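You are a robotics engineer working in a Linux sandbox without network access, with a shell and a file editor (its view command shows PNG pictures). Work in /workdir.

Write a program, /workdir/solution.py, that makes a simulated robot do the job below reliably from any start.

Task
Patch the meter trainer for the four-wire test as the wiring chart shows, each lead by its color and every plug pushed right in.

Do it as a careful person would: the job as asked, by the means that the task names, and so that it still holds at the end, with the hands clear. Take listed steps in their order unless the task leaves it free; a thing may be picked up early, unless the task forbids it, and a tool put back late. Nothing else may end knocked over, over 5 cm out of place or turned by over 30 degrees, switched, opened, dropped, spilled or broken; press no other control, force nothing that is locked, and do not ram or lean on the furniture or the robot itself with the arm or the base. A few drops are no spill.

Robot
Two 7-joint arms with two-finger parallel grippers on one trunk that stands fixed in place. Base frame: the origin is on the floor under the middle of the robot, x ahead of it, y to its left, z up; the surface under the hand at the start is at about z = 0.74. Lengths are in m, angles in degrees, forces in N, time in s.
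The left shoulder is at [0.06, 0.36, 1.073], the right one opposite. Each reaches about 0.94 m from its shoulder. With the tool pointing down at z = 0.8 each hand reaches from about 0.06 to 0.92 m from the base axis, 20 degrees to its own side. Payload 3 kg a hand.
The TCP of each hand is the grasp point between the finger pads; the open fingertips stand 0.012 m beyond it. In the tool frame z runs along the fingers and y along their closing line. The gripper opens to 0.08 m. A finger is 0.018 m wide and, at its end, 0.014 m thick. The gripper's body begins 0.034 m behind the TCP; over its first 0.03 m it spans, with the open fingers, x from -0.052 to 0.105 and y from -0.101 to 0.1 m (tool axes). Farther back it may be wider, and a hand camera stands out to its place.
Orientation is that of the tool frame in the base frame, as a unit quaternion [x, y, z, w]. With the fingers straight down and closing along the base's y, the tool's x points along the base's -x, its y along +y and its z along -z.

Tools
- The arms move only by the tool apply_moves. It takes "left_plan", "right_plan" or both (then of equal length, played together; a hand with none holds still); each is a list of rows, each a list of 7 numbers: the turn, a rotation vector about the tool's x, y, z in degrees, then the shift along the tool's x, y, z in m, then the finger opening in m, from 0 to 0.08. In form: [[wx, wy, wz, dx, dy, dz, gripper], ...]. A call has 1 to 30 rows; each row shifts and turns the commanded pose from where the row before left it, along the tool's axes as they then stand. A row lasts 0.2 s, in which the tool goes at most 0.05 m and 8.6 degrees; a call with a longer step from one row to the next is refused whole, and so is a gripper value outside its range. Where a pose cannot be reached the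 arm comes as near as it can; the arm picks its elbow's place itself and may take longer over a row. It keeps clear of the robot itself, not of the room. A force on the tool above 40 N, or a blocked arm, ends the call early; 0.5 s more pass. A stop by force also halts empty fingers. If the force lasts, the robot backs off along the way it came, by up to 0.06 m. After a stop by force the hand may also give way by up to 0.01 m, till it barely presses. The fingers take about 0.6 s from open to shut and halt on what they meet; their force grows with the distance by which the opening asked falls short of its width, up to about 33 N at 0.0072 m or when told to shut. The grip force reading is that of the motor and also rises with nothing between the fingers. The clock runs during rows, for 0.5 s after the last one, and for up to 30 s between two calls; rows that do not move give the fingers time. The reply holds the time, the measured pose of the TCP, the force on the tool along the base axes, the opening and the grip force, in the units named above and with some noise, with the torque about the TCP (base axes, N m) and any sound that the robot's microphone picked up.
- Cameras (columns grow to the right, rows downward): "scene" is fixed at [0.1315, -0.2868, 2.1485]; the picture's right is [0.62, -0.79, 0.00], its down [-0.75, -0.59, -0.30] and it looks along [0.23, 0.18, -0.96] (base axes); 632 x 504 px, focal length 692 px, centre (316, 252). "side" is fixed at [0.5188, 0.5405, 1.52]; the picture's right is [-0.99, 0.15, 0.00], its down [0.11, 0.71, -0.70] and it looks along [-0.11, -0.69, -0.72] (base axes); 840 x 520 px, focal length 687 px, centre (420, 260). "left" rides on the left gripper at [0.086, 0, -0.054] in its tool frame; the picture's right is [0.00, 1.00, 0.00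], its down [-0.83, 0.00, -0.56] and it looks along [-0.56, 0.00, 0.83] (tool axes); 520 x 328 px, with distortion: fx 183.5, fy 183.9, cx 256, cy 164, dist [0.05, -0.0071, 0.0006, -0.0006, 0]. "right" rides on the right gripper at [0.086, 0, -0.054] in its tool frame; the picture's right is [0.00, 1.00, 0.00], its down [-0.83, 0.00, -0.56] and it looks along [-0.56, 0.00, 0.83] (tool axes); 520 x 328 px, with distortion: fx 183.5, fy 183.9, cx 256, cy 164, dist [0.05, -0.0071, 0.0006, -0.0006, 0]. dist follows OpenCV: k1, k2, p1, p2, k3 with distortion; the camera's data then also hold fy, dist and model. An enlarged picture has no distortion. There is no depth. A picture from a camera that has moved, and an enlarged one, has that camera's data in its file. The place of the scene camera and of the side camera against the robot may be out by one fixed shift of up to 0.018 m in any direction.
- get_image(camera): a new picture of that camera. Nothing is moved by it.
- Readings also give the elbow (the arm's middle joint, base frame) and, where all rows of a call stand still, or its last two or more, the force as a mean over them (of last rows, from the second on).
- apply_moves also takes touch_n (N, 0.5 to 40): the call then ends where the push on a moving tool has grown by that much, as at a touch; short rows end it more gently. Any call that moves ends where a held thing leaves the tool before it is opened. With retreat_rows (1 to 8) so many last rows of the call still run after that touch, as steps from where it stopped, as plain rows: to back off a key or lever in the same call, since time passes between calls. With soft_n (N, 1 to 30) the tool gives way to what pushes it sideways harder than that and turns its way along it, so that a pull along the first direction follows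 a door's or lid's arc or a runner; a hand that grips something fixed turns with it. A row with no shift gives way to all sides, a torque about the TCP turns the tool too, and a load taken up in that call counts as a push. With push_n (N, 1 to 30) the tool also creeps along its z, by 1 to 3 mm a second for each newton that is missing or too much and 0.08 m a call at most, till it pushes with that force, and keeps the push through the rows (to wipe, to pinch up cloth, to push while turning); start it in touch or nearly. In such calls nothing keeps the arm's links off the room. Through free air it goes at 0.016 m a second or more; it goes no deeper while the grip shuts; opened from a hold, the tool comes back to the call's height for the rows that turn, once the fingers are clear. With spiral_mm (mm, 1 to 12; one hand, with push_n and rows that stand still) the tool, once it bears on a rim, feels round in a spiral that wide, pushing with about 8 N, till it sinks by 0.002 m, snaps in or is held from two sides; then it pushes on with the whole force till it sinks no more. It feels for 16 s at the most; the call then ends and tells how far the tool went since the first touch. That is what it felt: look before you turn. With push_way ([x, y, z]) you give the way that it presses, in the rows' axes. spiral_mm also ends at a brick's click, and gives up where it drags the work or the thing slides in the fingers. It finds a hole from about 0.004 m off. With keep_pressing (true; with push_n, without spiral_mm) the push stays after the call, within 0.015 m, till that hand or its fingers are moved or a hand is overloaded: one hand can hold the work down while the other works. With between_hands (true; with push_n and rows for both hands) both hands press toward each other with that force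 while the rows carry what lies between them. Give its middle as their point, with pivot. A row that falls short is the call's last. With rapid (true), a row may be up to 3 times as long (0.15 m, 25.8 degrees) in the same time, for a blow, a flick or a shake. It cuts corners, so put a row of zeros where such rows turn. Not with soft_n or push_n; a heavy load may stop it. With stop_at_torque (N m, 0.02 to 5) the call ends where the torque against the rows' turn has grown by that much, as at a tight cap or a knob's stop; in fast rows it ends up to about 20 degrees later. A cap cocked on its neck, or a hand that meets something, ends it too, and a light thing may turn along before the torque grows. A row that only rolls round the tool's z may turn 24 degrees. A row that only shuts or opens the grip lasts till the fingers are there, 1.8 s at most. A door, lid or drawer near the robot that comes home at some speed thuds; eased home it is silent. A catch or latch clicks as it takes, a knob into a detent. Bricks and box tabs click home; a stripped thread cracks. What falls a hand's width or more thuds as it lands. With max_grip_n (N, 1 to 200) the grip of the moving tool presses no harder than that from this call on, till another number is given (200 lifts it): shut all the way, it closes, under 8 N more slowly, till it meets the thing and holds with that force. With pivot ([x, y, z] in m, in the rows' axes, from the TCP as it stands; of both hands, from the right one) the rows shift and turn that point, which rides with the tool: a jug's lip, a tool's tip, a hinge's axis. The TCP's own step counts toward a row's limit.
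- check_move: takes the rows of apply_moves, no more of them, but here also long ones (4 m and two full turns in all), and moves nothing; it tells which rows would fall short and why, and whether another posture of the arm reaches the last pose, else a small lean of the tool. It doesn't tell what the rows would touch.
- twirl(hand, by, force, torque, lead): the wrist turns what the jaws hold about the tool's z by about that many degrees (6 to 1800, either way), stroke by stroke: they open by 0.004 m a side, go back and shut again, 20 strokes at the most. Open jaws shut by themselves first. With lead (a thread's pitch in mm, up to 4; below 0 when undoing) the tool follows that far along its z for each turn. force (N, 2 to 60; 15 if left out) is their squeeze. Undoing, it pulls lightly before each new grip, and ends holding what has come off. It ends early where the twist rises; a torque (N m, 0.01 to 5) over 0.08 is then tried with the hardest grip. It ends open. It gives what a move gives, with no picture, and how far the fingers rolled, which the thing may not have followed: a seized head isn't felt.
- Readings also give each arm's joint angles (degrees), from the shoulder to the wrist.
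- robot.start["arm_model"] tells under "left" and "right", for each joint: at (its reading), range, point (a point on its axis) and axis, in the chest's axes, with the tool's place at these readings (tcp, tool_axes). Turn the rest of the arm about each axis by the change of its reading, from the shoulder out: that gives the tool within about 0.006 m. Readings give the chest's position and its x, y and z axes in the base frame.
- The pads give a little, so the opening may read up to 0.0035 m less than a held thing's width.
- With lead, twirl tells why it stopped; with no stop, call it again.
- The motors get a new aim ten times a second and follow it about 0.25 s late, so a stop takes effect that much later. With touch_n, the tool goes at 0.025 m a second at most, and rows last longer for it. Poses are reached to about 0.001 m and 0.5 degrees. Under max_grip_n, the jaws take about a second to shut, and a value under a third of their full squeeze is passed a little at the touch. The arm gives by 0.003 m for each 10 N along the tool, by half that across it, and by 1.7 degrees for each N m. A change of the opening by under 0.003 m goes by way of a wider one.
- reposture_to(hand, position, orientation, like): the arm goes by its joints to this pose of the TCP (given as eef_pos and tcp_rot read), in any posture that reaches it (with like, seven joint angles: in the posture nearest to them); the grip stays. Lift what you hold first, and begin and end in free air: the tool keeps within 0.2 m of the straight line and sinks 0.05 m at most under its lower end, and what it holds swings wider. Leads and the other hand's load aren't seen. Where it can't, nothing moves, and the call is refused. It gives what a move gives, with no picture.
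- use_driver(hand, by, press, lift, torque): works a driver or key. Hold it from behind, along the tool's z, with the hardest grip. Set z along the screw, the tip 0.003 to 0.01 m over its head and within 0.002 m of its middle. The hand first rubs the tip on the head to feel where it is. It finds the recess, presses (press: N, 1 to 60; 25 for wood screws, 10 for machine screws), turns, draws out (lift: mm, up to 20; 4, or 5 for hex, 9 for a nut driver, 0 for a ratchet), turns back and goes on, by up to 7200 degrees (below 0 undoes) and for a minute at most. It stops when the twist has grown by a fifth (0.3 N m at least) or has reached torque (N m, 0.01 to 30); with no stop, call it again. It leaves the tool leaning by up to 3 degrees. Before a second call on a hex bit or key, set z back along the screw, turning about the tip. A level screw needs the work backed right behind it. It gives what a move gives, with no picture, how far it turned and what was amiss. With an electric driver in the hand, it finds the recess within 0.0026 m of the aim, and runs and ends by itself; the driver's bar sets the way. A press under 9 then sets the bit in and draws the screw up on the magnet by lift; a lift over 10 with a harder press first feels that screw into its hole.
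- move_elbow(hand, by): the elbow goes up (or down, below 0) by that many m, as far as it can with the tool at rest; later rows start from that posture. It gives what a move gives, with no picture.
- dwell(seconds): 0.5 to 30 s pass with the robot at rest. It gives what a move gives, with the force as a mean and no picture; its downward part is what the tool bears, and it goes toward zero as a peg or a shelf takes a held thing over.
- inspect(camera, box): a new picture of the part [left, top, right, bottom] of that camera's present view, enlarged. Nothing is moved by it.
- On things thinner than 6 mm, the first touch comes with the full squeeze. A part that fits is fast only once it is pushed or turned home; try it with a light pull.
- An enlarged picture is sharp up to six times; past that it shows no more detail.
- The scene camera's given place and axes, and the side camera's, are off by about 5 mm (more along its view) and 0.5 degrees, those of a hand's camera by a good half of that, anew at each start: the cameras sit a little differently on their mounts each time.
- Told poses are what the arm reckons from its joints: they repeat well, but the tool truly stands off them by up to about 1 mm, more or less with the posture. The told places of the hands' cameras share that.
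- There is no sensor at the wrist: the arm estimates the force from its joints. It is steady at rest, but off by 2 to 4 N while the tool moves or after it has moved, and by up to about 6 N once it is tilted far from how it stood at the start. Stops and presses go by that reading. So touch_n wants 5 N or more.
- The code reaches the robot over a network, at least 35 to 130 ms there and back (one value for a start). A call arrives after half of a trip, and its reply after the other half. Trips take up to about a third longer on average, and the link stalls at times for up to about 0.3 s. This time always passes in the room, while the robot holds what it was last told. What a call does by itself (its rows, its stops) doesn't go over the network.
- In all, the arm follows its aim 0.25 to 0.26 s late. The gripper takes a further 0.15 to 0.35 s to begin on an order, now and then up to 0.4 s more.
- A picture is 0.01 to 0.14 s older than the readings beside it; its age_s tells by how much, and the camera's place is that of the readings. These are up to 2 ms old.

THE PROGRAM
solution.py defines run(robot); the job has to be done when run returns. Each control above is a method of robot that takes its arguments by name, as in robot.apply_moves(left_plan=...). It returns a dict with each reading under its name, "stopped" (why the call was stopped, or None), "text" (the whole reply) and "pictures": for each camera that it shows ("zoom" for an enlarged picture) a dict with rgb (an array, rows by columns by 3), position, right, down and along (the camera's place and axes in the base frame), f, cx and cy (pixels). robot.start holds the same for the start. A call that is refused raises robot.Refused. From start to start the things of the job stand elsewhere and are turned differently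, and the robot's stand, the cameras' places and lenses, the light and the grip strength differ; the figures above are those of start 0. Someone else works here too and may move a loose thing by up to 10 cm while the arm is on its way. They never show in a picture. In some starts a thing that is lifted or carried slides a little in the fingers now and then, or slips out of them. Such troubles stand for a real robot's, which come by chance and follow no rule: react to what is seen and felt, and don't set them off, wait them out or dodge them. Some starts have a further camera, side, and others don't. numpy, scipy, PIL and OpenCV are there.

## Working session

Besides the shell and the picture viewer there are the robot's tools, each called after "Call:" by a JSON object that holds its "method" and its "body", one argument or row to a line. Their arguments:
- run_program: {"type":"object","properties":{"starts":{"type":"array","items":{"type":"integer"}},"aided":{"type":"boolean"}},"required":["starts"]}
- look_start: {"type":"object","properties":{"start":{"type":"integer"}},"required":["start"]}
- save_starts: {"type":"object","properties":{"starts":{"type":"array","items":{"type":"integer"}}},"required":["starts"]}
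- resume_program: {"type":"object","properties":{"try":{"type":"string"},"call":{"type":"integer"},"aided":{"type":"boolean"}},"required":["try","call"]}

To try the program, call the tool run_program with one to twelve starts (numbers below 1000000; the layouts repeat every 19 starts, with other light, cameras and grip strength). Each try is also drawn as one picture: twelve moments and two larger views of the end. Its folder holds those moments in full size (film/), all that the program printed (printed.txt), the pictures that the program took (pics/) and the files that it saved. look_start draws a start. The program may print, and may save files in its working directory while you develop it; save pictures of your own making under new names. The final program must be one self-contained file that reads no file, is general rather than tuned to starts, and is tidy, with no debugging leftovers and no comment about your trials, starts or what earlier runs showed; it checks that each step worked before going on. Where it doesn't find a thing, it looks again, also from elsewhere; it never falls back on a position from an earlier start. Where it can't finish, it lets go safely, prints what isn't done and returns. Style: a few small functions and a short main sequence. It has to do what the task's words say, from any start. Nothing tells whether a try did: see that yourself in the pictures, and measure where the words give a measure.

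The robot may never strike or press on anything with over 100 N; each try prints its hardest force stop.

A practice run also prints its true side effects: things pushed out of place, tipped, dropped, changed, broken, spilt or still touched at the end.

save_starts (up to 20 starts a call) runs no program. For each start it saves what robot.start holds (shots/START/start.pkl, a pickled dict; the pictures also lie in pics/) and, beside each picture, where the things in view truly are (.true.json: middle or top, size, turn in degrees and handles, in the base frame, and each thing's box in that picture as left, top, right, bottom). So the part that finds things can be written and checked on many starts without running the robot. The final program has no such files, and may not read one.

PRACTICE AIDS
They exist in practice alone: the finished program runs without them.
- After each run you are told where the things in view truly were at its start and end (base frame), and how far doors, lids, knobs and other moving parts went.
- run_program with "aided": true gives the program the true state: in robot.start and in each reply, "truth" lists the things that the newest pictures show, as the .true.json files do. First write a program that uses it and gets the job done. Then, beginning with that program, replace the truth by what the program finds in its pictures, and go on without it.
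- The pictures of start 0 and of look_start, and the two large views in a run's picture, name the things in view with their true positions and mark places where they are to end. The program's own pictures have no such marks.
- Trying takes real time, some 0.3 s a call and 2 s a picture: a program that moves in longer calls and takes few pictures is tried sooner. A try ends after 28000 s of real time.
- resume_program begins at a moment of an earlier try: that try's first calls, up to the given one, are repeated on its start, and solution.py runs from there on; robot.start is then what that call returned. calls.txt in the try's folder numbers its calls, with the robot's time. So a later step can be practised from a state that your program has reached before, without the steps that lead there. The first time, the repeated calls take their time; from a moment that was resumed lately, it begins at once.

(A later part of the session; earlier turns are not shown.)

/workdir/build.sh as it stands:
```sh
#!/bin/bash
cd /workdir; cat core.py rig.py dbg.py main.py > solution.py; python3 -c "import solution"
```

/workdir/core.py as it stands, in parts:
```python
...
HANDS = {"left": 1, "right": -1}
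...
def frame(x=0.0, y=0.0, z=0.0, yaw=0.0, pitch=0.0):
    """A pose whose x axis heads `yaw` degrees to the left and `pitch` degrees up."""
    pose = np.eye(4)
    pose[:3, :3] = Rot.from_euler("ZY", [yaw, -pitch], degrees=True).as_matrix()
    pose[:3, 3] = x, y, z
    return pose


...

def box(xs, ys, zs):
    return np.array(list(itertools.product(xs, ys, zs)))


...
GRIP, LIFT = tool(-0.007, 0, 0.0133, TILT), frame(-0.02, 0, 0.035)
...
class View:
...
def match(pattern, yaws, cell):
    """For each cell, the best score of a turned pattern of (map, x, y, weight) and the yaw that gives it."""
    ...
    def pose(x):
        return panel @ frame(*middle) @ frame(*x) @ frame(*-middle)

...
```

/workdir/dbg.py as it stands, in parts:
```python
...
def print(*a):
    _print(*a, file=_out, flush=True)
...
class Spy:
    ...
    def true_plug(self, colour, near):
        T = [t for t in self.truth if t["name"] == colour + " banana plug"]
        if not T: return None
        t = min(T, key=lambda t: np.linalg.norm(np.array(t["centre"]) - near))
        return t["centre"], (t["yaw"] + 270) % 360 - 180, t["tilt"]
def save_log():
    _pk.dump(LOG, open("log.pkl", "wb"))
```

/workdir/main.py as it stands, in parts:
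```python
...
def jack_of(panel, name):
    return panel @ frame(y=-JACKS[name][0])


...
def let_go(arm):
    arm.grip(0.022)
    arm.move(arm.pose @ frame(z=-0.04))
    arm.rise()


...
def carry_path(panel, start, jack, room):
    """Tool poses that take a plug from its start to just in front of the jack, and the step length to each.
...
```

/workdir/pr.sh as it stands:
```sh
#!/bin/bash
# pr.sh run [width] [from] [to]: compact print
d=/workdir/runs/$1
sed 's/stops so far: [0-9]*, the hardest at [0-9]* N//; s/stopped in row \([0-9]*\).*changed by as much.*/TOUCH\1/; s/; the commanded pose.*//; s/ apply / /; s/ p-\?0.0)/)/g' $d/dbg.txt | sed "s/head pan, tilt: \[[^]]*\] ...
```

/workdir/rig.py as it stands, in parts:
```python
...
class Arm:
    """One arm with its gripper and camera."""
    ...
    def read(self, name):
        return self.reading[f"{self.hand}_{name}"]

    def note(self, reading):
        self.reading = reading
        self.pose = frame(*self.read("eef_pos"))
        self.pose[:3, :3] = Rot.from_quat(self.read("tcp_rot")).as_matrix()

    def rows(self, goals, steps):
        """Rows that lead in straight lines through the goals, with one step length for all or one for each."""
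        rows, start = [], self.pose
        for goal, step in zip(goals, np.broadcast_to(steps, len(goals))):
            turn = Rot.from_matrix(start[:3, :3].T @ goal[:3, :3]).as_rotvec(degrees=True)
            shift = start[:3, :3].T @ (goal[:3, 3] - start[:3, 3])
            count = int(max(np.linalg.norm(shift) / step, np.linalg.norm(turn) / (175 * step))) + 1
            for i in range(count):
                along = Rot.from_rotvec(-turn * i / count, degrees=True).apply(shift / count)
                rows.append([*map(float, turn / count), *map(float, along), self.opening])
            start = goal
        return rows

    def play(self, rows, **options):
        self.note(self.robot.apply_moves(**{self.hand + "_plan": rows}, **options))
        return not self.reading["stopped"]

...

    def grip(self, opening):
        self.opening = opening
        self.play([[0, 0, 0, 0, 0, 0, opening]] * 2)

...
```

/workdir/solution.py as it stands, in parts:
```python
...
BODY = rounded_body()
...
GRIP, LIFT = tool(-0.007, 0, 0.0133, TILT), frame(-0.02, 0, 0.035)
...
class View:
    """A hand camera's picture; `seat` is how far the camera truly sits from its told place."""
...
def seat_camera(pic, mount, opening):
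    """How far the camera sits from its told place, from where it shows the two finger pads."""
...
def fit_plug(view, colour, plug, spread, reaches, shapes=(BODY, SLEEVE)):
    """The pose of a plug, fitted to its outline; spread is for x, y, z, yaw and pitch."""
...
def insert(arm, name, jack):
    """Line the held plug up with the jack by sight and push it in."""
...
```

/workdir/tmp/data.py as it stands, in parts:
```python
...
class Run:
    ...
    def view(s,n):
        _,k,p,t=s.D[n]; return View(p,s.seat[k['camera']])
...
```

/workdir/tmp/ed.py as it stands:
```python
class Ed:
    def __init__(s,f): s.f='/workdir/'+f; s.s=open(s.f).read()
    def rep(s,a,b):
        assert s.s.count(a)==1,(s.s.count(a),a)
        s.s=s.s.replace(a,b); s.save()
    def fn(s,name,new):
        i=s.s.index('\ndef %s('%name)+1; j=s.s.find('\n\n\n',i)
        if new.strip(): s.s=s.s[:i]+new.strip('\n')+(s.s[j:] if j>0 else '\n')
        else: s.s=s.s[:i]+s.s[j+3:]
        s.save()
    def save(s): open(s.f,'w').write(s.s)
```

```bash
cd /workdir && grep -E "#(16[3-8]) " runs/030_start150/dbg.txt | cut -c1-500; grep -h "room" runs/030_start150/dbg.txt | head -3; sed -n '160,170p' runs/030_start150/calls.txt; ls runs/030_start146/film runs/030_start146/pics | head -30
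```

```text
   #163 t273 apply r [0.4616, 0.2278, 0.7587] F[2.3, -1.1, 1.3] w0.0112 J[106, 77, -56, 89, 44, 36, 57]  
   #164 t279 apply r [0.4493, 0.231, 1.2178] F[-0.1, 0.0, -1.4] w0.011 J[79, 46, -55, 41, 37, 105, 46]  
   #165 t281 apply r [0.4489, 0.2292, 1.2324] F[0.7, 0.7, -0.8] w0.011 J[69, 50, -49, 24, 39, 112, 50]  
   #166 t288 apply r [0.3085, 0.248, 0.9827] F[0.7, 1.1, 0.3] w0.011 J[107, 39, -54, 92, 42, 75, 43]  
   #167 t290 apply r [0.3513, 0.2855, 0.7808] F[1.0, -0.1, 0.9] w0.011 J[108, 66, -50, 89, 45, 43, 48]  
   #168 t294 apply r [0.4987, -0.0914, 0.7994] F[1.9, -1.9, 0.2] w0.011 J[68, 33, -22, 142, 44, -17, 7]  
160 268.6 s apply_moves
161 270.1 s apply_moves
162 271.5 s apply_moves
163 272.8 s apply_moves
164 279.4 s apply_moves
165 280.9 s apply_moves
166 287.5 s apply_moves
167 289.9 s apply_moves
168 294.0 s apply_moves
169 296.3 s apply_moves
170 297.6 s apply_moves
runs/030_start146/film:
00_0s.png
01_30s.png
02_54s.png
03_87s.png
04_113s.png
05_144s.png
06_179s.png
07_222s.png
08_281s.png
09_372s.png
10_461s.png
11_542s.png

runs/030_start146/pics:
000_left.json
000_left.png
000_right.json
000_right.png
000_scene.json
000_scene.png
000_side.json
000_side.png
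002_zoom.json
002_zoom.png
003_left.json
003_left.png
005_zoom.json
005_zoom.png
006_right.json
```

```bash
cd /workdir && grep -c move_ runs/030*/dbg.txt; cp solution.py tmp/sol_v7.py; cat core.py rig.py dbg.py main.py > solution.py; cat >> solution.py <<'E'


def run(robot):
    global SPY
    SPY = robot = Spy(robot)
    r = robot.get_image(camera="scene")
    robot.start = dict(robot.start); robot.start["pictures"] = {h: robot.get_image(camera=h)["pictures"][h] for h in HANDS}
    arm = Arm(robot, "right"); arm.opening = 0.0
    print(arm.read("elbow"), robot.start["left_elbow"])
    panel = frame(0.615, 0.122, 0.7795, -0.1)
    plug = frame(0.4946, -0.0759, 0.746, -0.1)
    path, steps = carry_path(panel, plug @ LIFT, jack_of(panel, "RESISTOR S-"), frame(0.5, -0.4, 0.746))
    rows = arm.rows(path, steps)
    for i in range(0, 14, 1):
        ok = arm.play(rows[i:i + 1])
        print(i, arm.read("elbow"), arm.read("ft_torque"))
        if i in (5, 8, 9, 10, 11) or not ok:
            robot.get_image(camera="scene"); robot.get_image(camera="right")
            with suppress(Exception):
                robot.get_image(camera="side")
        if not ok: break
    save_log()
E
```

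```text
runs/030_start114/dbg.txt:3
runs/030_start115/dbg.txt:2
runs/030_start120/dbg.txt:5
runs/030_start126/dbg.txt:3
runs/030_start146/dbg.txt:3
runs/030_start150/dbg.txt:2
```

Call:
{"method": "resume_program", "body": {
  "try": "030_start146",
  "call": 214,
  "aided": true
}}

```text
start 146: the program ran to its end; ended at 344 s after 32 calls; force stops 0; side effects: mt green patch a is still touched; picture: runs/031_start146/film.png
truly, at the start (base frame, m): black patch lead middle [0.413, 0.003, 0.742]; black banana plug middle [0.534, 0.042, 0.746], turned -85.0 degrees; black banana plug middle [0.538, -0.017, 0.746], turned -85.0 degrees; red patch lead middle [0.394, -0.246, 0.742]; red banana plug middle [0.508, -0.188, 0.746], turned -77.0 degrees; red banana plug middle [0.522, -0.247, 0.746], turned -77.0 degrees; yellow patch lead middle [0.431, 0.187, 0.742]; yellow banana plug middle [0.559, 0.182, 0.746], turned -106.0 degrees; yellow banana plug middle [0.542, 0.124, 0.746], turned -106.0 degrees; blue patch lead middle [0.407, -0.355, 0.742]; blue banana plug middle [0.528, -0.316, 0.746], turned -86.0 degrees; blue banana plug middle [0.533, -0.376, 0.746], turned -86.0 degrees; green patch lead middle [0.371, -0.106, 0.742]; green banana plug middle [0.495, -0.077, 0.746], turned -90.0 degrees; green banana plug middle [0.495, -0.137, 0.746], turned -90.0 degrees
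truly, at the end (base frame, m): black patch lead middle [0.497, -0.049, 0.76]; black banana plug middle [0.601, 0.078, 0.78], turned -90.0 degrees; black banana plug middle [0.601, -0.171, 0.78], turned -91.0 degrees; red patch lead middle [0.488, -0.004, 0.759]; red banana plug middle [0.602, -0.021, 0.78], turned -90.0 degrees; red banana plug middle [0.602, 0.036, 0.78], turned -90.0 degrees; yellow patch lead middle [0.431, 0.187, 0.742]; yellow banana plug middle [0.559, 0.182, 0.746], turned -106.0 degrees; yellow banana plug middle [0.542, 0.124, 0.746], turned -106.0 degrees; blue patch lead middle [0.485, -0.28, 0.755]; blue banana plug middle [0.602, -0.215, 0.78], turned -90.0 degrees; blue banana plug middle [0.602, -0.321, 0.78], turned -90.0 degrees; green patch lead middle [0.405, -0.089, 0.91]; green banana plug middle [0.476, -0.075, 1.051], turned -90.0 degrees; green banana plug middle [0.506, -0.132, 0.75], turned 175.0 degrees; feeder deck middle [0.68, 0.595, 0.759], turned -90.0 degrees
```

```bash
cd /workdir && J=1 ./pr.sh 031_start146 200; ls runs/031_start146/pics | tail -30 | grep png | tr '\n' ' '; grep -E "#(20[3-9]|21[0-5]) " runs/030_start146/dbg.txt | cut -c1-150 | head -3; cat show.py
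```

```text
[0.338, -0.427, 1.2302] [0.041, 0.412, 1.3949]
   #4 t332 r [0.4806, -0.0759, 0.7707] F[-1.4, 2.0, 0.5] w0.0111 J[-28, 51, 59, 136, -118, 50, 119]  
0 [0.332, -0.427, 1.2399] [-0.05, 0.06, 0.09]
   #5 t332 r [0.4751, -0.0755, 0.7824] F[-2.4, 0.4, -0.2] w0.0111 J[-30, 49, 60, 137, -115, 50, 118]  
1 [0.3249, -0.4281, 1.251] [0.07, -0.16, -0.07]
   #6 t333 r [0.4678, -0.0755, 0.7939] F[-2.3, 1.7, 0.1] w0.0111 J[-31, 47, 62, 139, -114, 50, 118]  
2 [0.3179, -0.4281, 1.262] [-0.18, -0.24, -0.12]
   #7 t334 r [0.4697, -0.0754, 0.817] F[-1.7, 0.6, -0.6] w0.0111 J[-34, 45, 66, 138, -103, 46, 110]  
3 [0.3049, -0.437, 1.274] [0.13, -0.05, -0.05]
   #8 t335 r [0.4704, -0.0749, 0.8386] F[-1.0, 1.3, -1.1] w0.0111 J[-38, 44, 70, 138, -92, 46, 100]  
4 [0.297, -0.4469, 1.2802] [-0.12, -0.03, 0.09]
   #9 t336 r [0.4726, -0.0746, 0.8606] F[-1.3, 1.5, -1.2] w0.0111 J[-41, 44, 74, 137, -81, 48, 91]  
5 [0.289, -0.4561, 1.2849] [-0.05, -0.3, 0.1]
   #13 t337 r [0.4747, -0.0759, 0.8817] F[3.2, -0.3, -3.6] w0.0111 J[-44, 45, 78, 136, -72, 51, 83]  
6 [0.2841, -0.4669, 1.285] [0.02, -0.31, 0.13]
   #14 t338 r [0.4739, -0.0748, 0.9053] F[-0.4, 0.5, -0.5] w0.0111 J[-46, 46, 83, 134, -63, 56, 77]  
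7 [0.2808, -0.4749, 1.2839] [0.05, 0.06, 0.02]
   #15 t338 r [0.4754, -0.0752, 0.9314] F[0.6, 1.1, -0.6] w0.0111 J[-49, 46, 87, 133, -60, 59, 76]  
8 [0.2729, -0.481, 1.289] [0.02, 0.25, 0.26]
   #19 t340 r [0.4744, -0.0747, 0.959] F[-1.0, 1.5, -0.2] w0.0111 J[-52, 45, 92, 133, -57, 62, 74]  
9 [0.2621, -0.4839, 1.297] [0.05, -0.05, 0.04]
   #23 t341 r [0.475, -0.0749, 0.9857] F[0.4, -0.6, -0.1] w0.0111 J[-54, 46, 96, 132, -55, 65, 73]  
10 [0.2561, -0.49, 1.3] [0.22, -0.16, 0.01]
   #27 t342 r [0.4744, -0.0749, 1.0126] F[-2.1, 1.1, -0.8] w0.0111 J[-56, 45, 100, 130, -52, 68, 72]  
11 [0.2479, -0.4929, 1.3051] [-0.01, -0.21, 0.14]
   #31 t343 r [0.4748, -0.0752, 1.0394] F[-1.7, 0.5, -0.6] w0.0111 J[-58, 45, 103, 128, -50, 71, 70]  
12 [0.2411, -0.4939, 1.31] [0.13, -0.05, -0.04]
   #32 t344 r [0.4748, -0.0749, 1.0659] F[-1.7, 0.7, -0.2] w0.0111 J[-58, 46, 106, 126, -49, 74, 70]  
13 [0.2381, -0.4961, 1.311] [0.03, -0.18, -0.01]
261_scene.png 262_right.png 263_side.png 267_scene.png 268_right.png 269_side.png 271_scene.png 272_right.png 273_side.png 275_scene.png 276_right.png 277_side.png 279_scene.png 280_right.png 281_side.png    #203 t314 apply l [0.4856, -0.0672, 1.0453] F[-0.2, -0.6, 1.6] w0.0221 J[40, 21, 0, 92, 14, 84, 37]  
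   #206 t318 apply l [0.4514, 0.5507, 1.0003] F[0.6, 0.0, 1.4] w0.0221 J[10, -17, -36, 145, -13, 50, -17]  
   #208 t322 apply r [0.545, -0.0755, 0.9076] F[-0.1, 1.3, 0.5] w0.0221 J[-32, 43, 68, 115, -39, 62, 56]  
import pickle,cv2,numpy as np,sys
# show.py out cols scale run:n,n,n run:n...
out,cols,sc=sys.argv[1],int(sys.argv[2]),float(sys.argv[3]); ims=[]
for a in sys.argv[4:]:
    run,ns=a.split(':'); L=pickle.load(open(f'/workdir/runs/{run}/log.pkl','rb'))
    for n in map(int,ns.split(',')):
        m,k,p,t=min(L,key=lambda e:(abs(e[0]-n),e[0]))
        im=np.ascontiguousarray(p['rgb'][::-1,::-1,::-1]); im=cv2.copyMakeBorder(im,0,max(0,330-im.shape[0]),0,max(0,522-im.shape[1]),0)[:330,:522].copy()
        im=cv2.resize(im,None,fx=sc,fy=sc,interpolation=cv2.INTER_AREA if sc<1 else cv2.INTER_CUBIC)
        cv2.putText(im,f"{run.split('start')[1]}#{m}",(3,14),0,0.5,(0,255,255),1); ims.append(im)
while len(ims)%cols: ims.append(ims[0]*0)
cv2.imwrite(out,np.vstack([np.hstack(ims[k:k+cols]) for k in range(0,len(ims),cols)]))
```

```bash
cd /workdir && cat core.py rig.py dbg.py main.py > solution.py; cat >> solution.py <<'E'


def run(robot):
    global SPY
    SPY = robot = Spy(robot)
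    print(robot.start["text"])
    for c in ("scene", "right", "side"):
        robot.get_image(camera=c)
    save_log()
E
```

```text
(no output)
```

Call:
{"method": "resume_program", "body": {
  "try": "030_start146",
  "call": 215,
  "aided": true
}}

```text
start 146: the program ran to its end; ended at 333 s after 3 calls; force stops 1, the hardest at 40 N; side effects: mt green patch a is still touched; picture: runs/032_start146/film.png
truly, at the start (base frame, m): black patch lead middle [0.413, 0.003, 0.742]; black banana plug middle [0.534, 0.042, 0.746], turned -85.0 degrees; black banana plug middle [0.538, -0.017, 0.746], turned -85.0 degrees; red patch lead middle [0.394, -0.246, 0.742]; red banana plug middle [0.508, -0.188, 0.746], turned -77.0 degrees; red banana plug middle [0.522, -0.247, 0.746], turned -77.0 degrees; yellow patch lead middle [0.431, 0.187, 0.742]; yellow banana plug middle [0.559, 0.182, 0.746], turned -106.0 degrees; yellow banana plug middle [0.542, 0.124, 0.746], turned -106.0 degrees; blue patch lead middle [0.407, -0.355, 0.742]; blue banana plug middle [0.528, -0.316, 0.746], turned -86.0 degrees; blue banana plug middle [0.533, -0.376, 0.746], turned -86.0 degrees; green patch lead middle [0.371, -0.106, 0.742]; green banana plug middle [0.495, -0.077, 0.746], turned -90.0 degrees; green banana plug middle [0.495, -0.137, 0.746], turned -90.0 degrees
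truly, at the end (base frame, m): black patch lead middle [0.496, -0.049, 0.758]; black banana plug middle [0.601, 0.078, 0.78], turned -90.0 degrees; black banana plug middle [0.601, -0.171, 0.78], turned -90.0 degrees; red patch lead middle [0.489, -0.008, 0.759]; red banana plug middle [0.602, -0.021, 0.78], turned -90.0 degrees; red banana plug middle [0.602, 0.036, 0.78], turned -90.0 degrees; yellow patch lead middle [0.431, 0.187, 0.742]; yellow banana plug middle [0.559, 0.182, 0.746], turned -106.0 degrees; yellow banana plug middle [0.542, 0.124, 0.746], turned -106.0 degrees; blue patch lead middle [0.485, -0.28, 0.755]; blue banana plug middle [0.602, -0.215, 0.78], turned -90.0 degrees; blue banana plug middle [0.602, -0.321, 0.78], turned -90.0 degrees; green patch lead middle [0.375, -0.086, 0.801]; green banana plug middle [0.474, -0.077, 0.885], turned -89.0 degrees; green banana plug middle [0.502, -0.133, 0.746], turned -93.0 degrees; feeder deck middle [0.68, 0.595, 0.759], turned -90.0 degrees
```

```bash
cd /workdir && cat runs/032_start146/dbg.txt | cut -c1-260; ls runs/032_start146/pics | tail -6; python3 - <<'E'
import cv2,glob,numpy as np
fs=sorted(glob.glob('/workdir/runs/032_start146/pics/*.png'))[-3:]
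ims=[cv2.imread(f) for f in fs]; print(fs)
ims=[cv2.resize(i,(int(i.shape[1]*400/i.shape[0]),400)) for i in ims]
cv2.imwrite('/workdir/tmp/a.png',np.hstack(ims))
E
```

```text
time: 332.8
left_eef_pos: [0.452, 0.5501, 1.0002]
left_tcp_rot: [0.002, 1.0, 0.001, 0.001]
left_contact_force: [-0.2, -0.1, 1.3]
left_ft_torque: [0.26, 0.0, -0.15]
left_width: 0.0221
left_grip_force: 0.0
left_joint angles: [9.9, -16.9, -35.6, 145.0, -12.9, 49.4, -16.3]
left_elbow: [0.041, 0.412, 1.395]
right_eef_pos: [0.472, -0.0765, 0.9002]
right_tcp_rot: [-0.004, 0.999, -0.001, 0.04]
right_contact_force: [-0.9, 1.6, -2.6]
right_ft_torque: [-0.2, -0.08, 0.07]
right_width: 0.0111
right_grip_force: 35.9
right_joint angles: [-46.7, 46.1, 82.1, 134.6, -64.7, 55.2, 77.7]
right_elbow: [0.2808, -0.475, 1.2841]
right joints allow a turn about the tool's z of: [70.0, -290.0]
chest position: [0.0, 0.0001, 1.0729]
chest axes: [[1.0, 0.0, 0.0], [0.0, 1.0, -0.0001], [0.0, 0.0001, 1.0]]
stops so far: 1, the hardest at 40 N
stopped in row 10 (right hand): the force on the tool passed its limit at 40 N (the readings are from after the stop); the commanded pose is now the measured one
254_scene.json
254_scene.png
255_right.json
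255_right.png
256_side.json
256_side.png
['/workdir/runs/032_start146/pics/254_scene.png', '/workdir/runs/032_start146/pics/255_right.png', '/workdir/runs/032_start146/pics/256_side.png']
```

View /workdir/tmp/a.png

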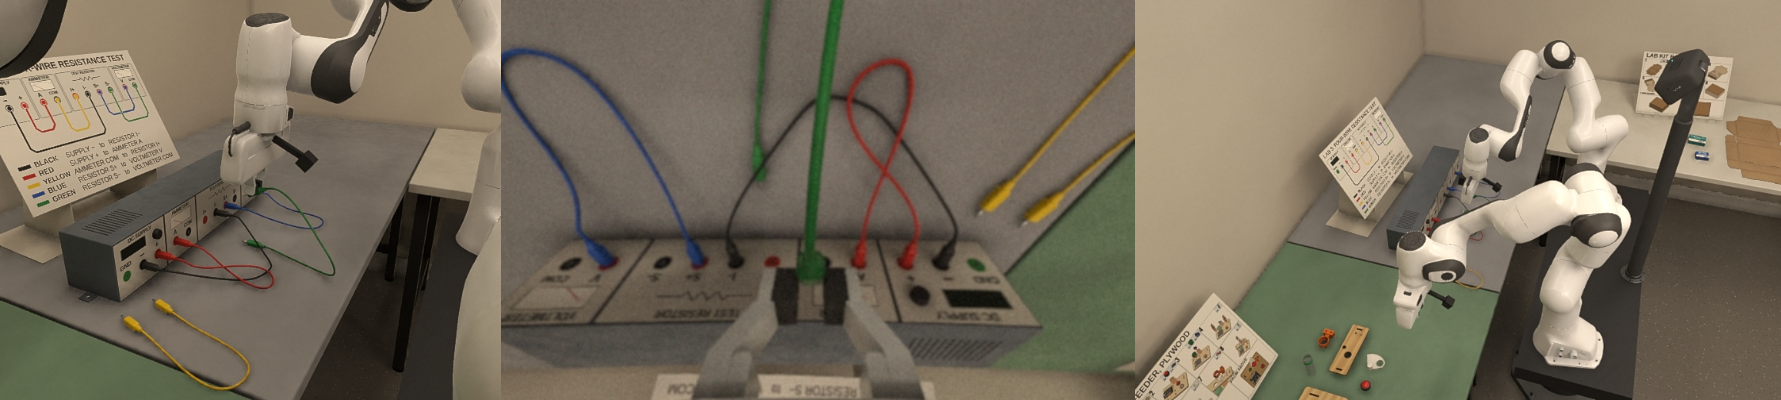

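```bash
cd /workdir && PYTHONPATH=tmp python3 - <<'E'
from ed import Ed
r=Ed('rig.py')
i=r.s.index('    def rows(self, goals, steps):'); j=r.s.index('    def grip(self')
r.s=r.s[:i]+'''    def rows(self, poses):
        steps = [inv(a) @ b for a, b in itertools.pairwise(poses)]
        return [[*turn_of(step).tolist(), *step[:3, 3].tolist(), self.opening] for step in steps]

    def play(self, rows, **options):
        self.note(self.robot.apply_moves(**{self.hand + "_plan": rows}, **options))
        return not self.reading["stopped"]

    def is_at(self, pose):
        off = inv(pose) @ self.pose
        return np.linalg.norm(off[:3, 3]) < 0.01 and np.linalg.norm(turn_of(off)) < 3

    def move(self, *goals, step=0.049, **options):
        """Go through the goals, as far as all goes well; tells whether the last one was reached."""
        poses = waypoints(self.pose, goals, step)
        legs = [poses[i:i + 31] for i in range(0, len(poses) - 1, 30)]
        return all(self.play(self.rows(leg), **options) and self.is_at(leg[-1]) for leg in legs)

    def reaches(self, *goals):
        plan = {self.hand + "_plan": self.rows([self.pose, *goals])}
        return "fall short" not in self.robot.check_move(**plan)["text"]

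'''+r.s[j:]
r.save()
c=Ed('core.py')
c.rep('''def box(xs''','''def turn_of(pose):
    return Rot.from_matrix(pose[:3, :3]).as_rotvec(degrees=True)


def waypoints(start, goals, steps):
    """Poses from the start in straight lines through the goals, with one step length for all or one for each."""
    poses = [start]
    for goal, step in zip(goals, np.broadcast_to(steps, len(goals))):
        last = poses[-1]
        shift, turn = goal[:3, 3] - last[:3, 3], turn_of(inv(last) @ goal)
        count = int(max(np.linalg.norm(shift) / step, np.linalg.norm(turn) / (175 * step))) + 1
        for part in np.arange(1, count + 1) / count:
            poses.append(frame(*part * shift) @ last)
            poses[-1][:3, :3] = last[:3, :3] @ Rot.from_rotvec(part * turn, degrees=True).as_matrix()
    return poses


def box(xs''')
E
./build.sh
cat > tmp/heldtest.py <<'E'
import sys,re,pickle,glob
sys.path.insert(0,'/workdir')
from solution import *
import solution as S
print=S._print
def seats(L,start):
    out={}
    for n,k,p,t in L[:4]:
        pass
for d in sorted(sum([glob.glob(f'/workdir/runs/{a}_*') for a in sys.argv[1:]],[])):
    L=pickle.load(open(d+'/log.pkl','rb')); P={n:(k,p,t) for n,k,p,t in L}
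    mount=np.eye(4)
    # camera pose in the tool frame
    cam=np.eye(4); cam[:3]=np.column_stack([(0,1,0),(-0.83,0,-0.56),(-0.56,0,0.83),(0.086,0,-0.054)])
    lines=open(d+'/dbg.txt').read().split('\n'); n=0; seat={}
    for idx,l in enumerate(lines):
        m=re.match(r'\s+#(\d+)',l)
        if m: n=int(m.group(1)); continue
        if l.startswith('-----'): colour=l.split()[2]
        if l.startswith('held'):
            k,p,t=P[n+1]; h=k['camera']
            if h not in seat:
                import json
                js=json.load(open(f'{d}/pics/000_{h}.json')); 
                told=np.eye(4); told[:3]=np.column_stack([js[a] for a in ("right","down","along","position")])
                seat[h]=None; print(js.keys()); break
    break
E
python3 tmp/heldtest.py 030; cat runs/030_start114/pics/000_left.json; grep -n "truth\|LOG" dbg.py | head
```

```text
dict_keys(['position', 'right', 'down', 'along', 'f', 'cx', 'cy', 'fy', 'dist', 'model', 'age_s'])
{"position": [0.3202, 0.0597, 1.1481], "right": [-0.0012, 1.0, 0.0016], "down": [0.8268, 0.0002, 0.5624], "along": [0.5624, 0.0021, -0.8269], "f": 183.5, "cx": 256.0, "cy": 164.0, "fy": 183.9, "dist": [0.05, -0.0071, 0.0006, -0.0006, 0], "model": "radial", "age_s": 0.03}5:LOG = []
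15:        self._r = robot; self.start = robot.start; self.Refused = robot.Refused; self.truth = []; self.n = 0
20:            if r.get("truth"):
21:                t = r["truth"]; self.truth = t["things"] if isinstance(t, dict) else t
23:                LOG.append((self.n, k, next(iter(r["pictures"].values())), r.get("truth")))
35:        T = [t for t in self.truth if t["name"] == colour + " banana plug"]
40:    _pk.dump(LOG, open("log.pkl", "wb"))
```

```bash
cd /workdir && cat > tmp/heldtest.py <<'E'
import sys,re,pickle,glob,types
sys.path.insert(0,'/workdir')
from solution import *
import solution as S
from multiprocessing import Pool
print=S._print
def work(d):
    out=[]
    L=pickle.load(open(d+'/log.pkl','rb')); P={n:(k,p,t) for n,k,p,t in L}
    st=pickle.load(open('/workdir/shots/%s/start.pkl'%d.split('start')[1],'rb'))
    rob=types.SimpleNamespace(start=st); arms={h:Arm(rob,h) for h in HANDS}
    for n in (2,5):
        k,p,t=P[n]; a=arms[k['camera']]; a.seat,_=seat_camera(p,a.mount,0.08)
    n=0
    for l in open(d+'/dbg.txt'):
        m=re.match(r'\s+#(\d+)',l)
        if m: n=int(m.group(1)); continue
        if l.startswith('-----'): colour=l.split()[2]
        if l.startswith('held'):
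            k,p,t=P[n+1]; a=arms[k['camera']]; view=View(p,a.seat); tcp=view.told@a.mount; prior=tcp@inv(GRIP)
            res=[]
            for pitch in (-14,-7,0,7,14):
                h,s=fit_plug(view,colour,prior@frame(pitch=pitch),[0.001,0.0005,0.001,1,2],(10,5,3),[BODY])
                rel=inv(prior)@h; res.append((s,np.degrees(np.arcsin(rel[2,0])),1000*rel[0,3],1000*rel[2,3]))
            th=t['things'] if isinstance(t,dict) else t
            T=min([x for x in th if x['name']==colour+' banana plug'],key=lambda x:np.linalg.norm(x['centre']-prior[:3,3]),default=None)
            out.append((d[-3:],n+1,colour,res,T and (T['tilt'],T['yaw'],np.round(1000*(T['centre']-prior[:3,3]),0).tolist())))
    return out
ds=sorted(sum([glob.glob(f'/workdir/runs/{a}_*') for a in sys.argv[1:]],[]))
R=sum(Pool(6).map(work,ds),[])
pickle.dump(R,open('/workdir/tmp/held.pkl','wb'))
for s,n,c,res,T in R:
    old=max(res[2:]); new=max(res[1:]); 
    if abs(old[1]-new[1])>2 or old[0]<0.47 or (T and abs(T[0]-90)>4):
        print(s,n,c[:3],' '.join('%.2f/%.0f/%.1f'%(a,b,z) for a,b,x,z in res),T)
print(len(R))
E
python3 tmp/heldtest.py 028 030
```

```text
117 180 gre 0.27/-14/-0.7 0.23/-7/-0.8 0.60/6/0.1 0.58/7/0.0 0.79/8/-0.1 (97, -90.0, [-1.0, -2.0, 1.0])
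117 286 yel 0.40/-19/-1.3 0.46/-7/-0.7 0.62/4/1.1 0.77/5/0.9 0.42/13/-0.3 (96, -90.0, [0.0, -1.0, 3.0])
121 51 bla 0.27/-11/-0.5 0.23/-7/0.4 0.31/1/0.5 0.42/8/-0.5 0.38/9/-0.6 (90, 91.0, [-1.0, 1.0, 2.0])
121 132 blu 0.33/-13/-1.4 0.33/-7/-0.0 0.56/3/-0.4 0.60/4/-0.5 0.81/5/-0.7 (95, -90.0, [1.0, -1.0, -0.0])
121 177 gre 0.48/-14/-1.0 0.40/-6/-1.2 0.42/-0/0.9 0.38/7/-0.2 0.31/13/-1.1 (92, -89.0, [1.0, -0.0, 0.0])
127 51 bla 0.38/-17/-0.9 0.56/-6/-0.7 0.50/-0/1.3 0.40/6/0.3 0.38/13/-0.7 (91, -89.0, [-1.0, -0.0, 0.0])
127 343 yel 0.29/-16/-0.7 0.25/-7/0.3 0.60/5/0.7 0.71/6/0.6 0.62/9/0.2 (97, -90.0, [1.0, -0.0, -0.0])
127 366 yel 0.50/-13/0.0 0.56/-8/0.8 0.29/3/0.5 0.25/7/-0.1 0.21/13/-1.1 (94, -90.0, [-1.0, -0.0, 3.0])
141 29 red 0.31/-18/-1.4 0.42/-6/-0.7 0.65/3/1.2 0.46/4/1.1 0.29/13/-0.1 (95, -90.0, [-1.0, -0.0, 1.0])
141 121 gre 0.29/-15/1.2 0.31/-6/-0.9 0.38/1/0.1 0.65/8/1.2 0.50/12/0.6 (98, -90.0, [1.0, 0.0, 2.0])
141 218 yel 0.25/-15/1.0 0.31/-6/-0.9 0.44/1/-0.1 0.50/10/1.5 0.48/14/0.9 (100, -90.0, [0.0, -0.0, 1.0])
144 109 red 0.46/-16/-0.7 0.46/-3/1.2 0.35/0/0.6 0.35/8/-0.7 0.31/14/-1.5 (90, -90.0, [6.0, -0.0, 0.0])
147 34 bla 0.44/-17/-1.4 0.23/-7/-0.2 0.46/-2/0.5 0.40/6/-0.7 0.46/7/-0.9 (90, -90.0, [-0.0, -1.0, 0.0])
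147 57 bla 0.29/-15/-0.2 0.40/-0/1.2 0.44/1/1.0 0.38/6/0.2 0.35/13/-0.9 (93, -90.0, [-0.0, -1.0, -0.0])
147 190 gre 0.35/-19/-0.7 0.65/-8/-1.5 0.54/-0/1.3 0.44/7/0.3 0.42/13/-0.7 (92, -90.0, [2.0, 0.0, 1.0])
157 50 bla 0.27/-15/-1.2 0.27/-7/0.5 0.46/1/0.1 0.35/5/-0.4 0.35/12/-1.5 (92, -90.0, [1.0, -0.0, 1.0])
157 123 blu 0.31/-15/0.2 0.38/-6/-1.2 0.38/2/-0.2 0.81/7/0.8 0.44/13/0.1 (98, -90.0, [1.0, 0.0, 2.0])
114 51 red 0.71/-11/0.6 0.31/-7/0.2 0.44/1/1.8 0.23/8/0.7 0.25/14/-0.3 (84, -89.0, [-1.0, 0.0, 2.0])
114 56 red 0.67/-11/0.5 0.65/-9/1.2 0.46/0/1.8 0.29/6/0.9 0.21/14/-0.2 (83, -90.0, [-1.0, 0.0, 2.0])
114 234 bla 0.40/-15/-1.6 0.33/-7/0.2 0.46/-1/0.4 0.42/6/-0.7 0.42/9/-1.1 (90, 88.0, [-0.0, 0.0, 0.0])
114 280 yel 0.60/-14/-1.8 0.77/-6/-0.9 0.75/-2/0.1 0.52/2/-0.5 0.25/14/1.1 (88, -91.0, [-1.0, -0.0, 0.0])
115 49 bla 0.27/-13/-1.1 0.38/-4/-0.2 0.44/-1/-0.7 0.29/3/-1.3 0.21/14/0.0 (90, 81.0, [-1.0, 0.0, -1.0])
115 216 gre 0.38/-17/0.2 0.44/-6/-0.3 0.42/-5/-0.3 0.44/9/0.7 0.40/14/-0.0 (94, -90.0, [1.0, -0.0, -0.0])
115 290 yel 0.40/-18/-0.9 0.65/-7/-0.7 0.62/-2/0.9 0.33/7/-0.3 0.31/13/-1.2 (90, -90.0, [0.0, 1.0, 0.0])
120 302 yel 0.21/-14/0.5 0.19/-9/1.7 0.15/1/2.1 0.12/8/1.0 0.23/15/1.4 (79, -90.0, [-1.0, 1.0, 2.0])
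120 307 yel 0.31/-15/0.6 0.27/-9/1.8 0.10/1/2.0 0.19/7/1.5 0.23/15/1.5 (78, -90.0, [-2.0, 0.0, 2.0])
120 351 yel 0.10/-14/-0.1 0.06/-6/-1.0 0.06/-0/0.8 0.06/7/-0.0 0.06/14/0.5 (77, -180.0, [2.0, -0.0, 2.0])
120 372 yel 0.77/-14/-0.8 0.75/-8/0.6 0.73/-5/1.0 0.25/6/-0.8 0.21/13/1.6 (85, -90.0, [-5.0, 1.0, 1.0])
146 30 bla 0.44/-15/-1.5 0.69/-6/-1.3 0.67/-0/0.3 0.42/7/-0.8 0.40/8/-1.0 (90, -90.0, [-1.0, -0.0, 0.0])
146 259 gre 0.46/-15/-0.6 0.46/-7/-0.5 0.44/-6/-0.3 0.29/7/-0.1 0.35/13/-1.1 (90, -91.0, [1.0, 0.0, 1.0])
146 284 yel 0.42/-17/-0.1 0.38/-7/-0.0 0.38/-5/0.3 0.35/6/1.0 0.25/14/-0.4 (90, -90.0, [1.0, -0.0, 1.0])
146 305 yel 0.40/-13/-0.9 0.48/-7/-0.2 0.38/-1/0.4 0.27/5/-0.6 0.23/12/-1.7 (87, -168.0, [2.0, -1.0, 1.0])
150 50 bla 0.27/-13/-0.8 0.25/-7/-0.3 0.46/1/-0.2 0.42/2/-0.4 0.27/14/0.3 (89, -90.0, [0.0, 1.0, 0.0])
150 212 yel 0.35/-17/-1.3 0.42/-7/-0.2 0.40/-6/-0.0 0.44/9/1.8 0.35/15/0.9 (97, 90.0, [2.0, -0.0, 2.0])
148
```

```bash
cd /workdir && grep -E "^panel" runs/030_start114/dbg.txt runs/030_start120/dbg.txt | cut -c1-120; J=1 ./pr.sh 030_start120 200 300 306; cat core.py rig.py dbg.py main.py > solution.py; cat >> solution.py <<'E'


def run(robot):
    global SPY
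    SPY = robot = Spy(robot)
    hand = min(HANDS, key=lambda h: robot.start[h + "_eef_pos"][2])
    robot.start = dict(robot.start); robot.start["pictures"] = {h: robot.get_image(camera=h)["pictures"][h] for h in HANDS}
    arm = Arm(robot, hand); arm.opening = 0.0
    back = frame(0, 0, -0.0034 if arm.pose[1, 3] < -0.018 else -0.004)
    p = back @ arm.pose
    arm.move(p, step=0.004, touch_n=22)
    arm.move(frame(0.012) @ p, step=0.004, touch_n=22)
    robot.get_image(camera=hand)
    print(SPY.true_plug("red", arm.pose[:3, 3]), SPY.true_plug("yellow", arm.pose[:3, 3]))
    let_go(arm)
    save_log()
E
```

```text
runs/030_start114/dbg.txt:panel (0.5687 0.1227 0.7795 y-0.4 p0.0) 1.08 0.86
runs/030_start114/dbg.txt:panel (0.5667 0.1228 0.7795 y-0.1 p0.0) 0.85
runs/030_start120/dbg.txt:panel (0.5662 0.1725 0.7795 y0.1 p0.0) 1.11 0.92
runs/030_start120/dbg.txt:panel (0.5652 0.1717 0.7795 y0.0 p0.0) 0.84
   #300 t484 l [0.4986, -0.0143, 0.7595] F[-0.7, -2.8, 1.6] w0.0115 J[79, 44, -39, 127, -35, -2, 93]  
   #301 t487 l [0.5108, -0.0139, 0.7764] F[-0.2, -2.4, 0.6] w0.0115 J[77, 42, -38, 126, -41, -3, 92]  
held (0.0001 0.0004 0.0014 y0.1 p15.2) 0.23 prior (0.5181 -0.0139 0.7633 y-0.1 p0.1) ([0.517, -0.013, 0.765], 0.0, 79) jack (-0.0000 0.0000 0.0008 y-0.0) 0.89
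   #303 t490 l [0.5266, -0.0143, 0.7933] F[-1.5, -3.3, -0.5] w0.0115 J[72, 39, -35, 125, -41, 1, 88] {'touch_n': 12} 
   #304 t491 l [0.5335, -0.0144, 0.7923] F[-2.3, -2.6, 1.8] w0.0115 J[70, 39, -34, 124, -40, 1, 87] {'touch_n': 22} TOUCH6
depth 2.1
   #305 t497 l [0.5413, -0.0145, 0.7963] F[-2.6, -2.6, 0.9] w0.0115 J[67, 38, -31, 123, -40, 3, 84] {'push_n': 25, 'spiral_mm': 4} the left tool went since the first touch: [0.0074, 0.0002, 0.0038] | 
depth 9.8
   #306 t498 l [0.5116, -0.0141, 0.7772] F[0.0, -2.9, 0.5] w0.0115 J[75, 41, -37, 126, -40, -2, 90]  
held (0.0001 0.0004 0.0015 y0.2 p14.9) 0.23 prior (0.5191 -0.0141 0.7644 y-0.0 p-0.5) ([0.517, -0.014, 0.766], 0.0, 78) jack (-0.0000 -0.0004 0.0010 y-0.0) 0.91
```

Call:
{"method": "resume_program", "body": {
  "try": "030_start114",
  "call": 54,
  "aided": true
}}

```text
start 114: the program ran to its end; ended at 94 s after 8 calls; force stops 0; side effects: none; picture: runs/033_start114/film.png
truly, at the start (base frame, m): black patch lead middle [0.296, -0.057, 0.742]; black banana plug middle [0.411, -0.001, 0.746], turned -78.0 degrees; black banana plug middle [0.424, -0.059, 0.746], turned -78.0 degrees; red patch lead middle [0.319, -0.266, 0.744]; red banana plug middle [0.433, -0.222, 0.746], turned -86.0 degrees; red banana plug middle [0.45, -0.276, 0.746], turned -81.0 degrees; yellow patch lead middle [0.32, 0.078, 0.742]; yellow banana plug middle [0.436, 0.131, 0.746], turned -79.0 degrees; yellow banana plug middle [0.447, 0.072, 0.746], turned -79.0 degrees; blue patch lead middle [0.422, -0.488, 0.742]; blue banana plug middle [0.519, -0.405, 0.746], turned -63.0 degrees; blue banana plug middle [0.546, -0.459, 0.746], turned -63.0 degrees; green patch lead middle [0.369, -0.175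, 0.744]; green banana plug middle [0.479, -0.108, 0.746], turned -70.0 degrees; green banana plug middle [0.495, -0.165, 0.746], turned -77.0 degrees
truly, at the end (base frame, m): black patch lead middle [0.296, -0.057, 0.742]; black banana plug middle [0.411, -0.001, 0.746], turned -78.0 degrees; black banana plug middle [0.424, -0.06, 0.746], turned -76.0 degrees; red patch lead middle [0.432, 0.015, 0.756]; red banana plug middle [0.552, 0.036, 0.78], turned -90.0 degrees; red banana plug middle [0.548, -0.021, 0.78], turned -90.0 degrees; yellow patch lead middle [0.32, 0.078, 0.742]; yellow banana plug middle [0.436, 0.131, 0.746], turned -79.0 degrees; yellow banana plug middle [0.448, 0.072, 0.746], turned -79.0 degrees; blue patch lead middle [0.422, -0.488, 0.742]; blue banana plug middle [0.519, -0.405, 0.746], turned -63.0 degrees; blue banana plug middle [0.546, -0.459, 0.746], turned -63.0 degrees; green patch lead middle [0.4, -0.223, 0.744]; green banana plug middle [0.455, -0.112, 0.747], turned 166.0 degrees; green banana plug middle [0.486, -0.148, 0.746], turned 120.0 degrees; wiring chart middle [0.85, -0.182, 0.921], turned -103.0 degrees
```

Call:
{"method": "resume_program", "body": {
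  "try": "030_start120",
  "call": 305,
  "aided": true
}}

```text
start 120: the program ran to its end; ended at 504 s after 8 calls; force stops 0; side effects: none; picture: runs/034_start120/film.png
truly, at the start (base frame, m): black patch lead middle [0.343, -0.025, 0.744]; black banana plug middle [0.444, 0.06, 0.746], turned -66.0 degrees; black banana plug middle [0.463, 0.001, 0.746], turned -60.0 degrees; red patch lead middle [0.359, -0.268, 0.743]; red banana plug middle [0.467, -0.193, 0.746], turned -64.0 degrees; red banana plug middle [0.478, -0.246, 0.746], turned -67.0 degrees; yellow patch lead middle [0.368, 0.216, 0.742]; yellow banana plug middle [0.493, 0.241, 0.746], turned -93.0 degrees; yellow banana plug middle [0.49, 0.181, 0.746], turned -93.0 degrees; blue patch lead middle [0.37, -0.344, 0.743]; blue banana plug middle [0.494, -0.322, 0.746], turned -90.0 degrees; blue banana plug middle [0.493, -0.38, 0.746], turned -92.0 degrees; green patch lead middle [0.348, -0.092, 0.742]; green banana plug middle [0.473, -0.079, 0.746], turned -91.0 degrees; green banana plug middle [0.468, -0.138, 0.746], turned -98.0 degrees; wiring chart middle [0.829, -0.075, 0.921], turned -95.0 degrees
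truly, at the end (base frame, m): black patch lead middle [0.449, 0.002, 0.761]; black banana plug middle [0.551, -0.121, 0.78], turned -90.0 degrees; black banana plug middle [0.551, 0.128, 0.78], turned 84.0 degrees; red patch lead middle [0.438, 0.046, 0.76]; red banana plug middle [0.552, 0.029, 0.78], turned -90.0 degrees; red banana plug middle [0.552, 0.086, 0.78], turned -90.0 degrees; yellow patch lead middle [0.438, -0.055, 0.761]; yellow banana plug middle [0.552, -0.077, 0.78], turned -90.0 degrees; yellow banana plug middle [0.552, -0.014, 0.78], turned -90.0 degrees; blue patch lead middle [0.434, -0.215, 0.755]; blue banana plug middle [0.552, -0.165, 0.78], turned 82.0 degrees; blue banana plug middle [0.552, -0.271, 0.78], turned -90.0 degrees; green patch lead middle [0.435, -0.251, 0.756]; green banana plug middle [0.552, -0.209, 0.78], turned -90.0 degrees; green banana plug middle [0.552, -0.314, 0.78], turned -90.0 degrees; wiring chart middle [0.829, -0.075, 0.921], turned -95.0 degrees
```

```bash
cd /workdir && ./pr.sh 033_start114 200; ./pr.sh 034_start120 200
```

```text
   #3 t88 l [0.5415, -0.021, 0.7949] F[-3.1, 1.9, 8.3] w0.0112 {'touch_n': 22} 
   #4 t90 l [0.5423, -0.0215, 0.7942] F[-2.3, 2.3, 6.5] w0.0112 {'touch_n': 22} TOUCH4
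([0.548, -0.021, 0.783], 0.0, 84) ([0.448, 0.072, 0.746], 11.0, 90)
   #6 t92 l [0.5423, -0.0215, 0.7942] F[1.1, -0.3, 1.8] w0.0222  
   #7 t93 l [0.5231, -0.0201, 0.826] F[2.3, -0.4, 1.2] w0.0222  
   #8 t94 l [0.5224, -0.0206, 0.9204] F[1.9, 0.6, 1.8] w0.0222  
   #3 t498 l [0.5403, -0.0148, 0.7945] F[-4.1, -1.0, 6.2] w0.0115 {'touch_n': 22} 
   #4 t499 l [0.5471, -0.0146, 0.7906] F[-20.4, 1.6, 4.3] w0.0115 {'touch_n': 22} heard: snap
([0.552, 0.029, 0.78], 0.0, 90) ([0.552, -0.014, 0.781], 0.0, 86)
   #6 t501 l [0.5471, -0.0145, 0.7907] F[-1.5, -3.1, 0.6] w0.0225  
   #7 t503 l [0.5356, -0.0162, 0.8253] F[-0.4, -3.1, 0.5] w0.0225  
   #8 t504 l [0.5357, -0.0156, 0.9198] F[1.0, -2.7, -0.1] w0.0225  
```

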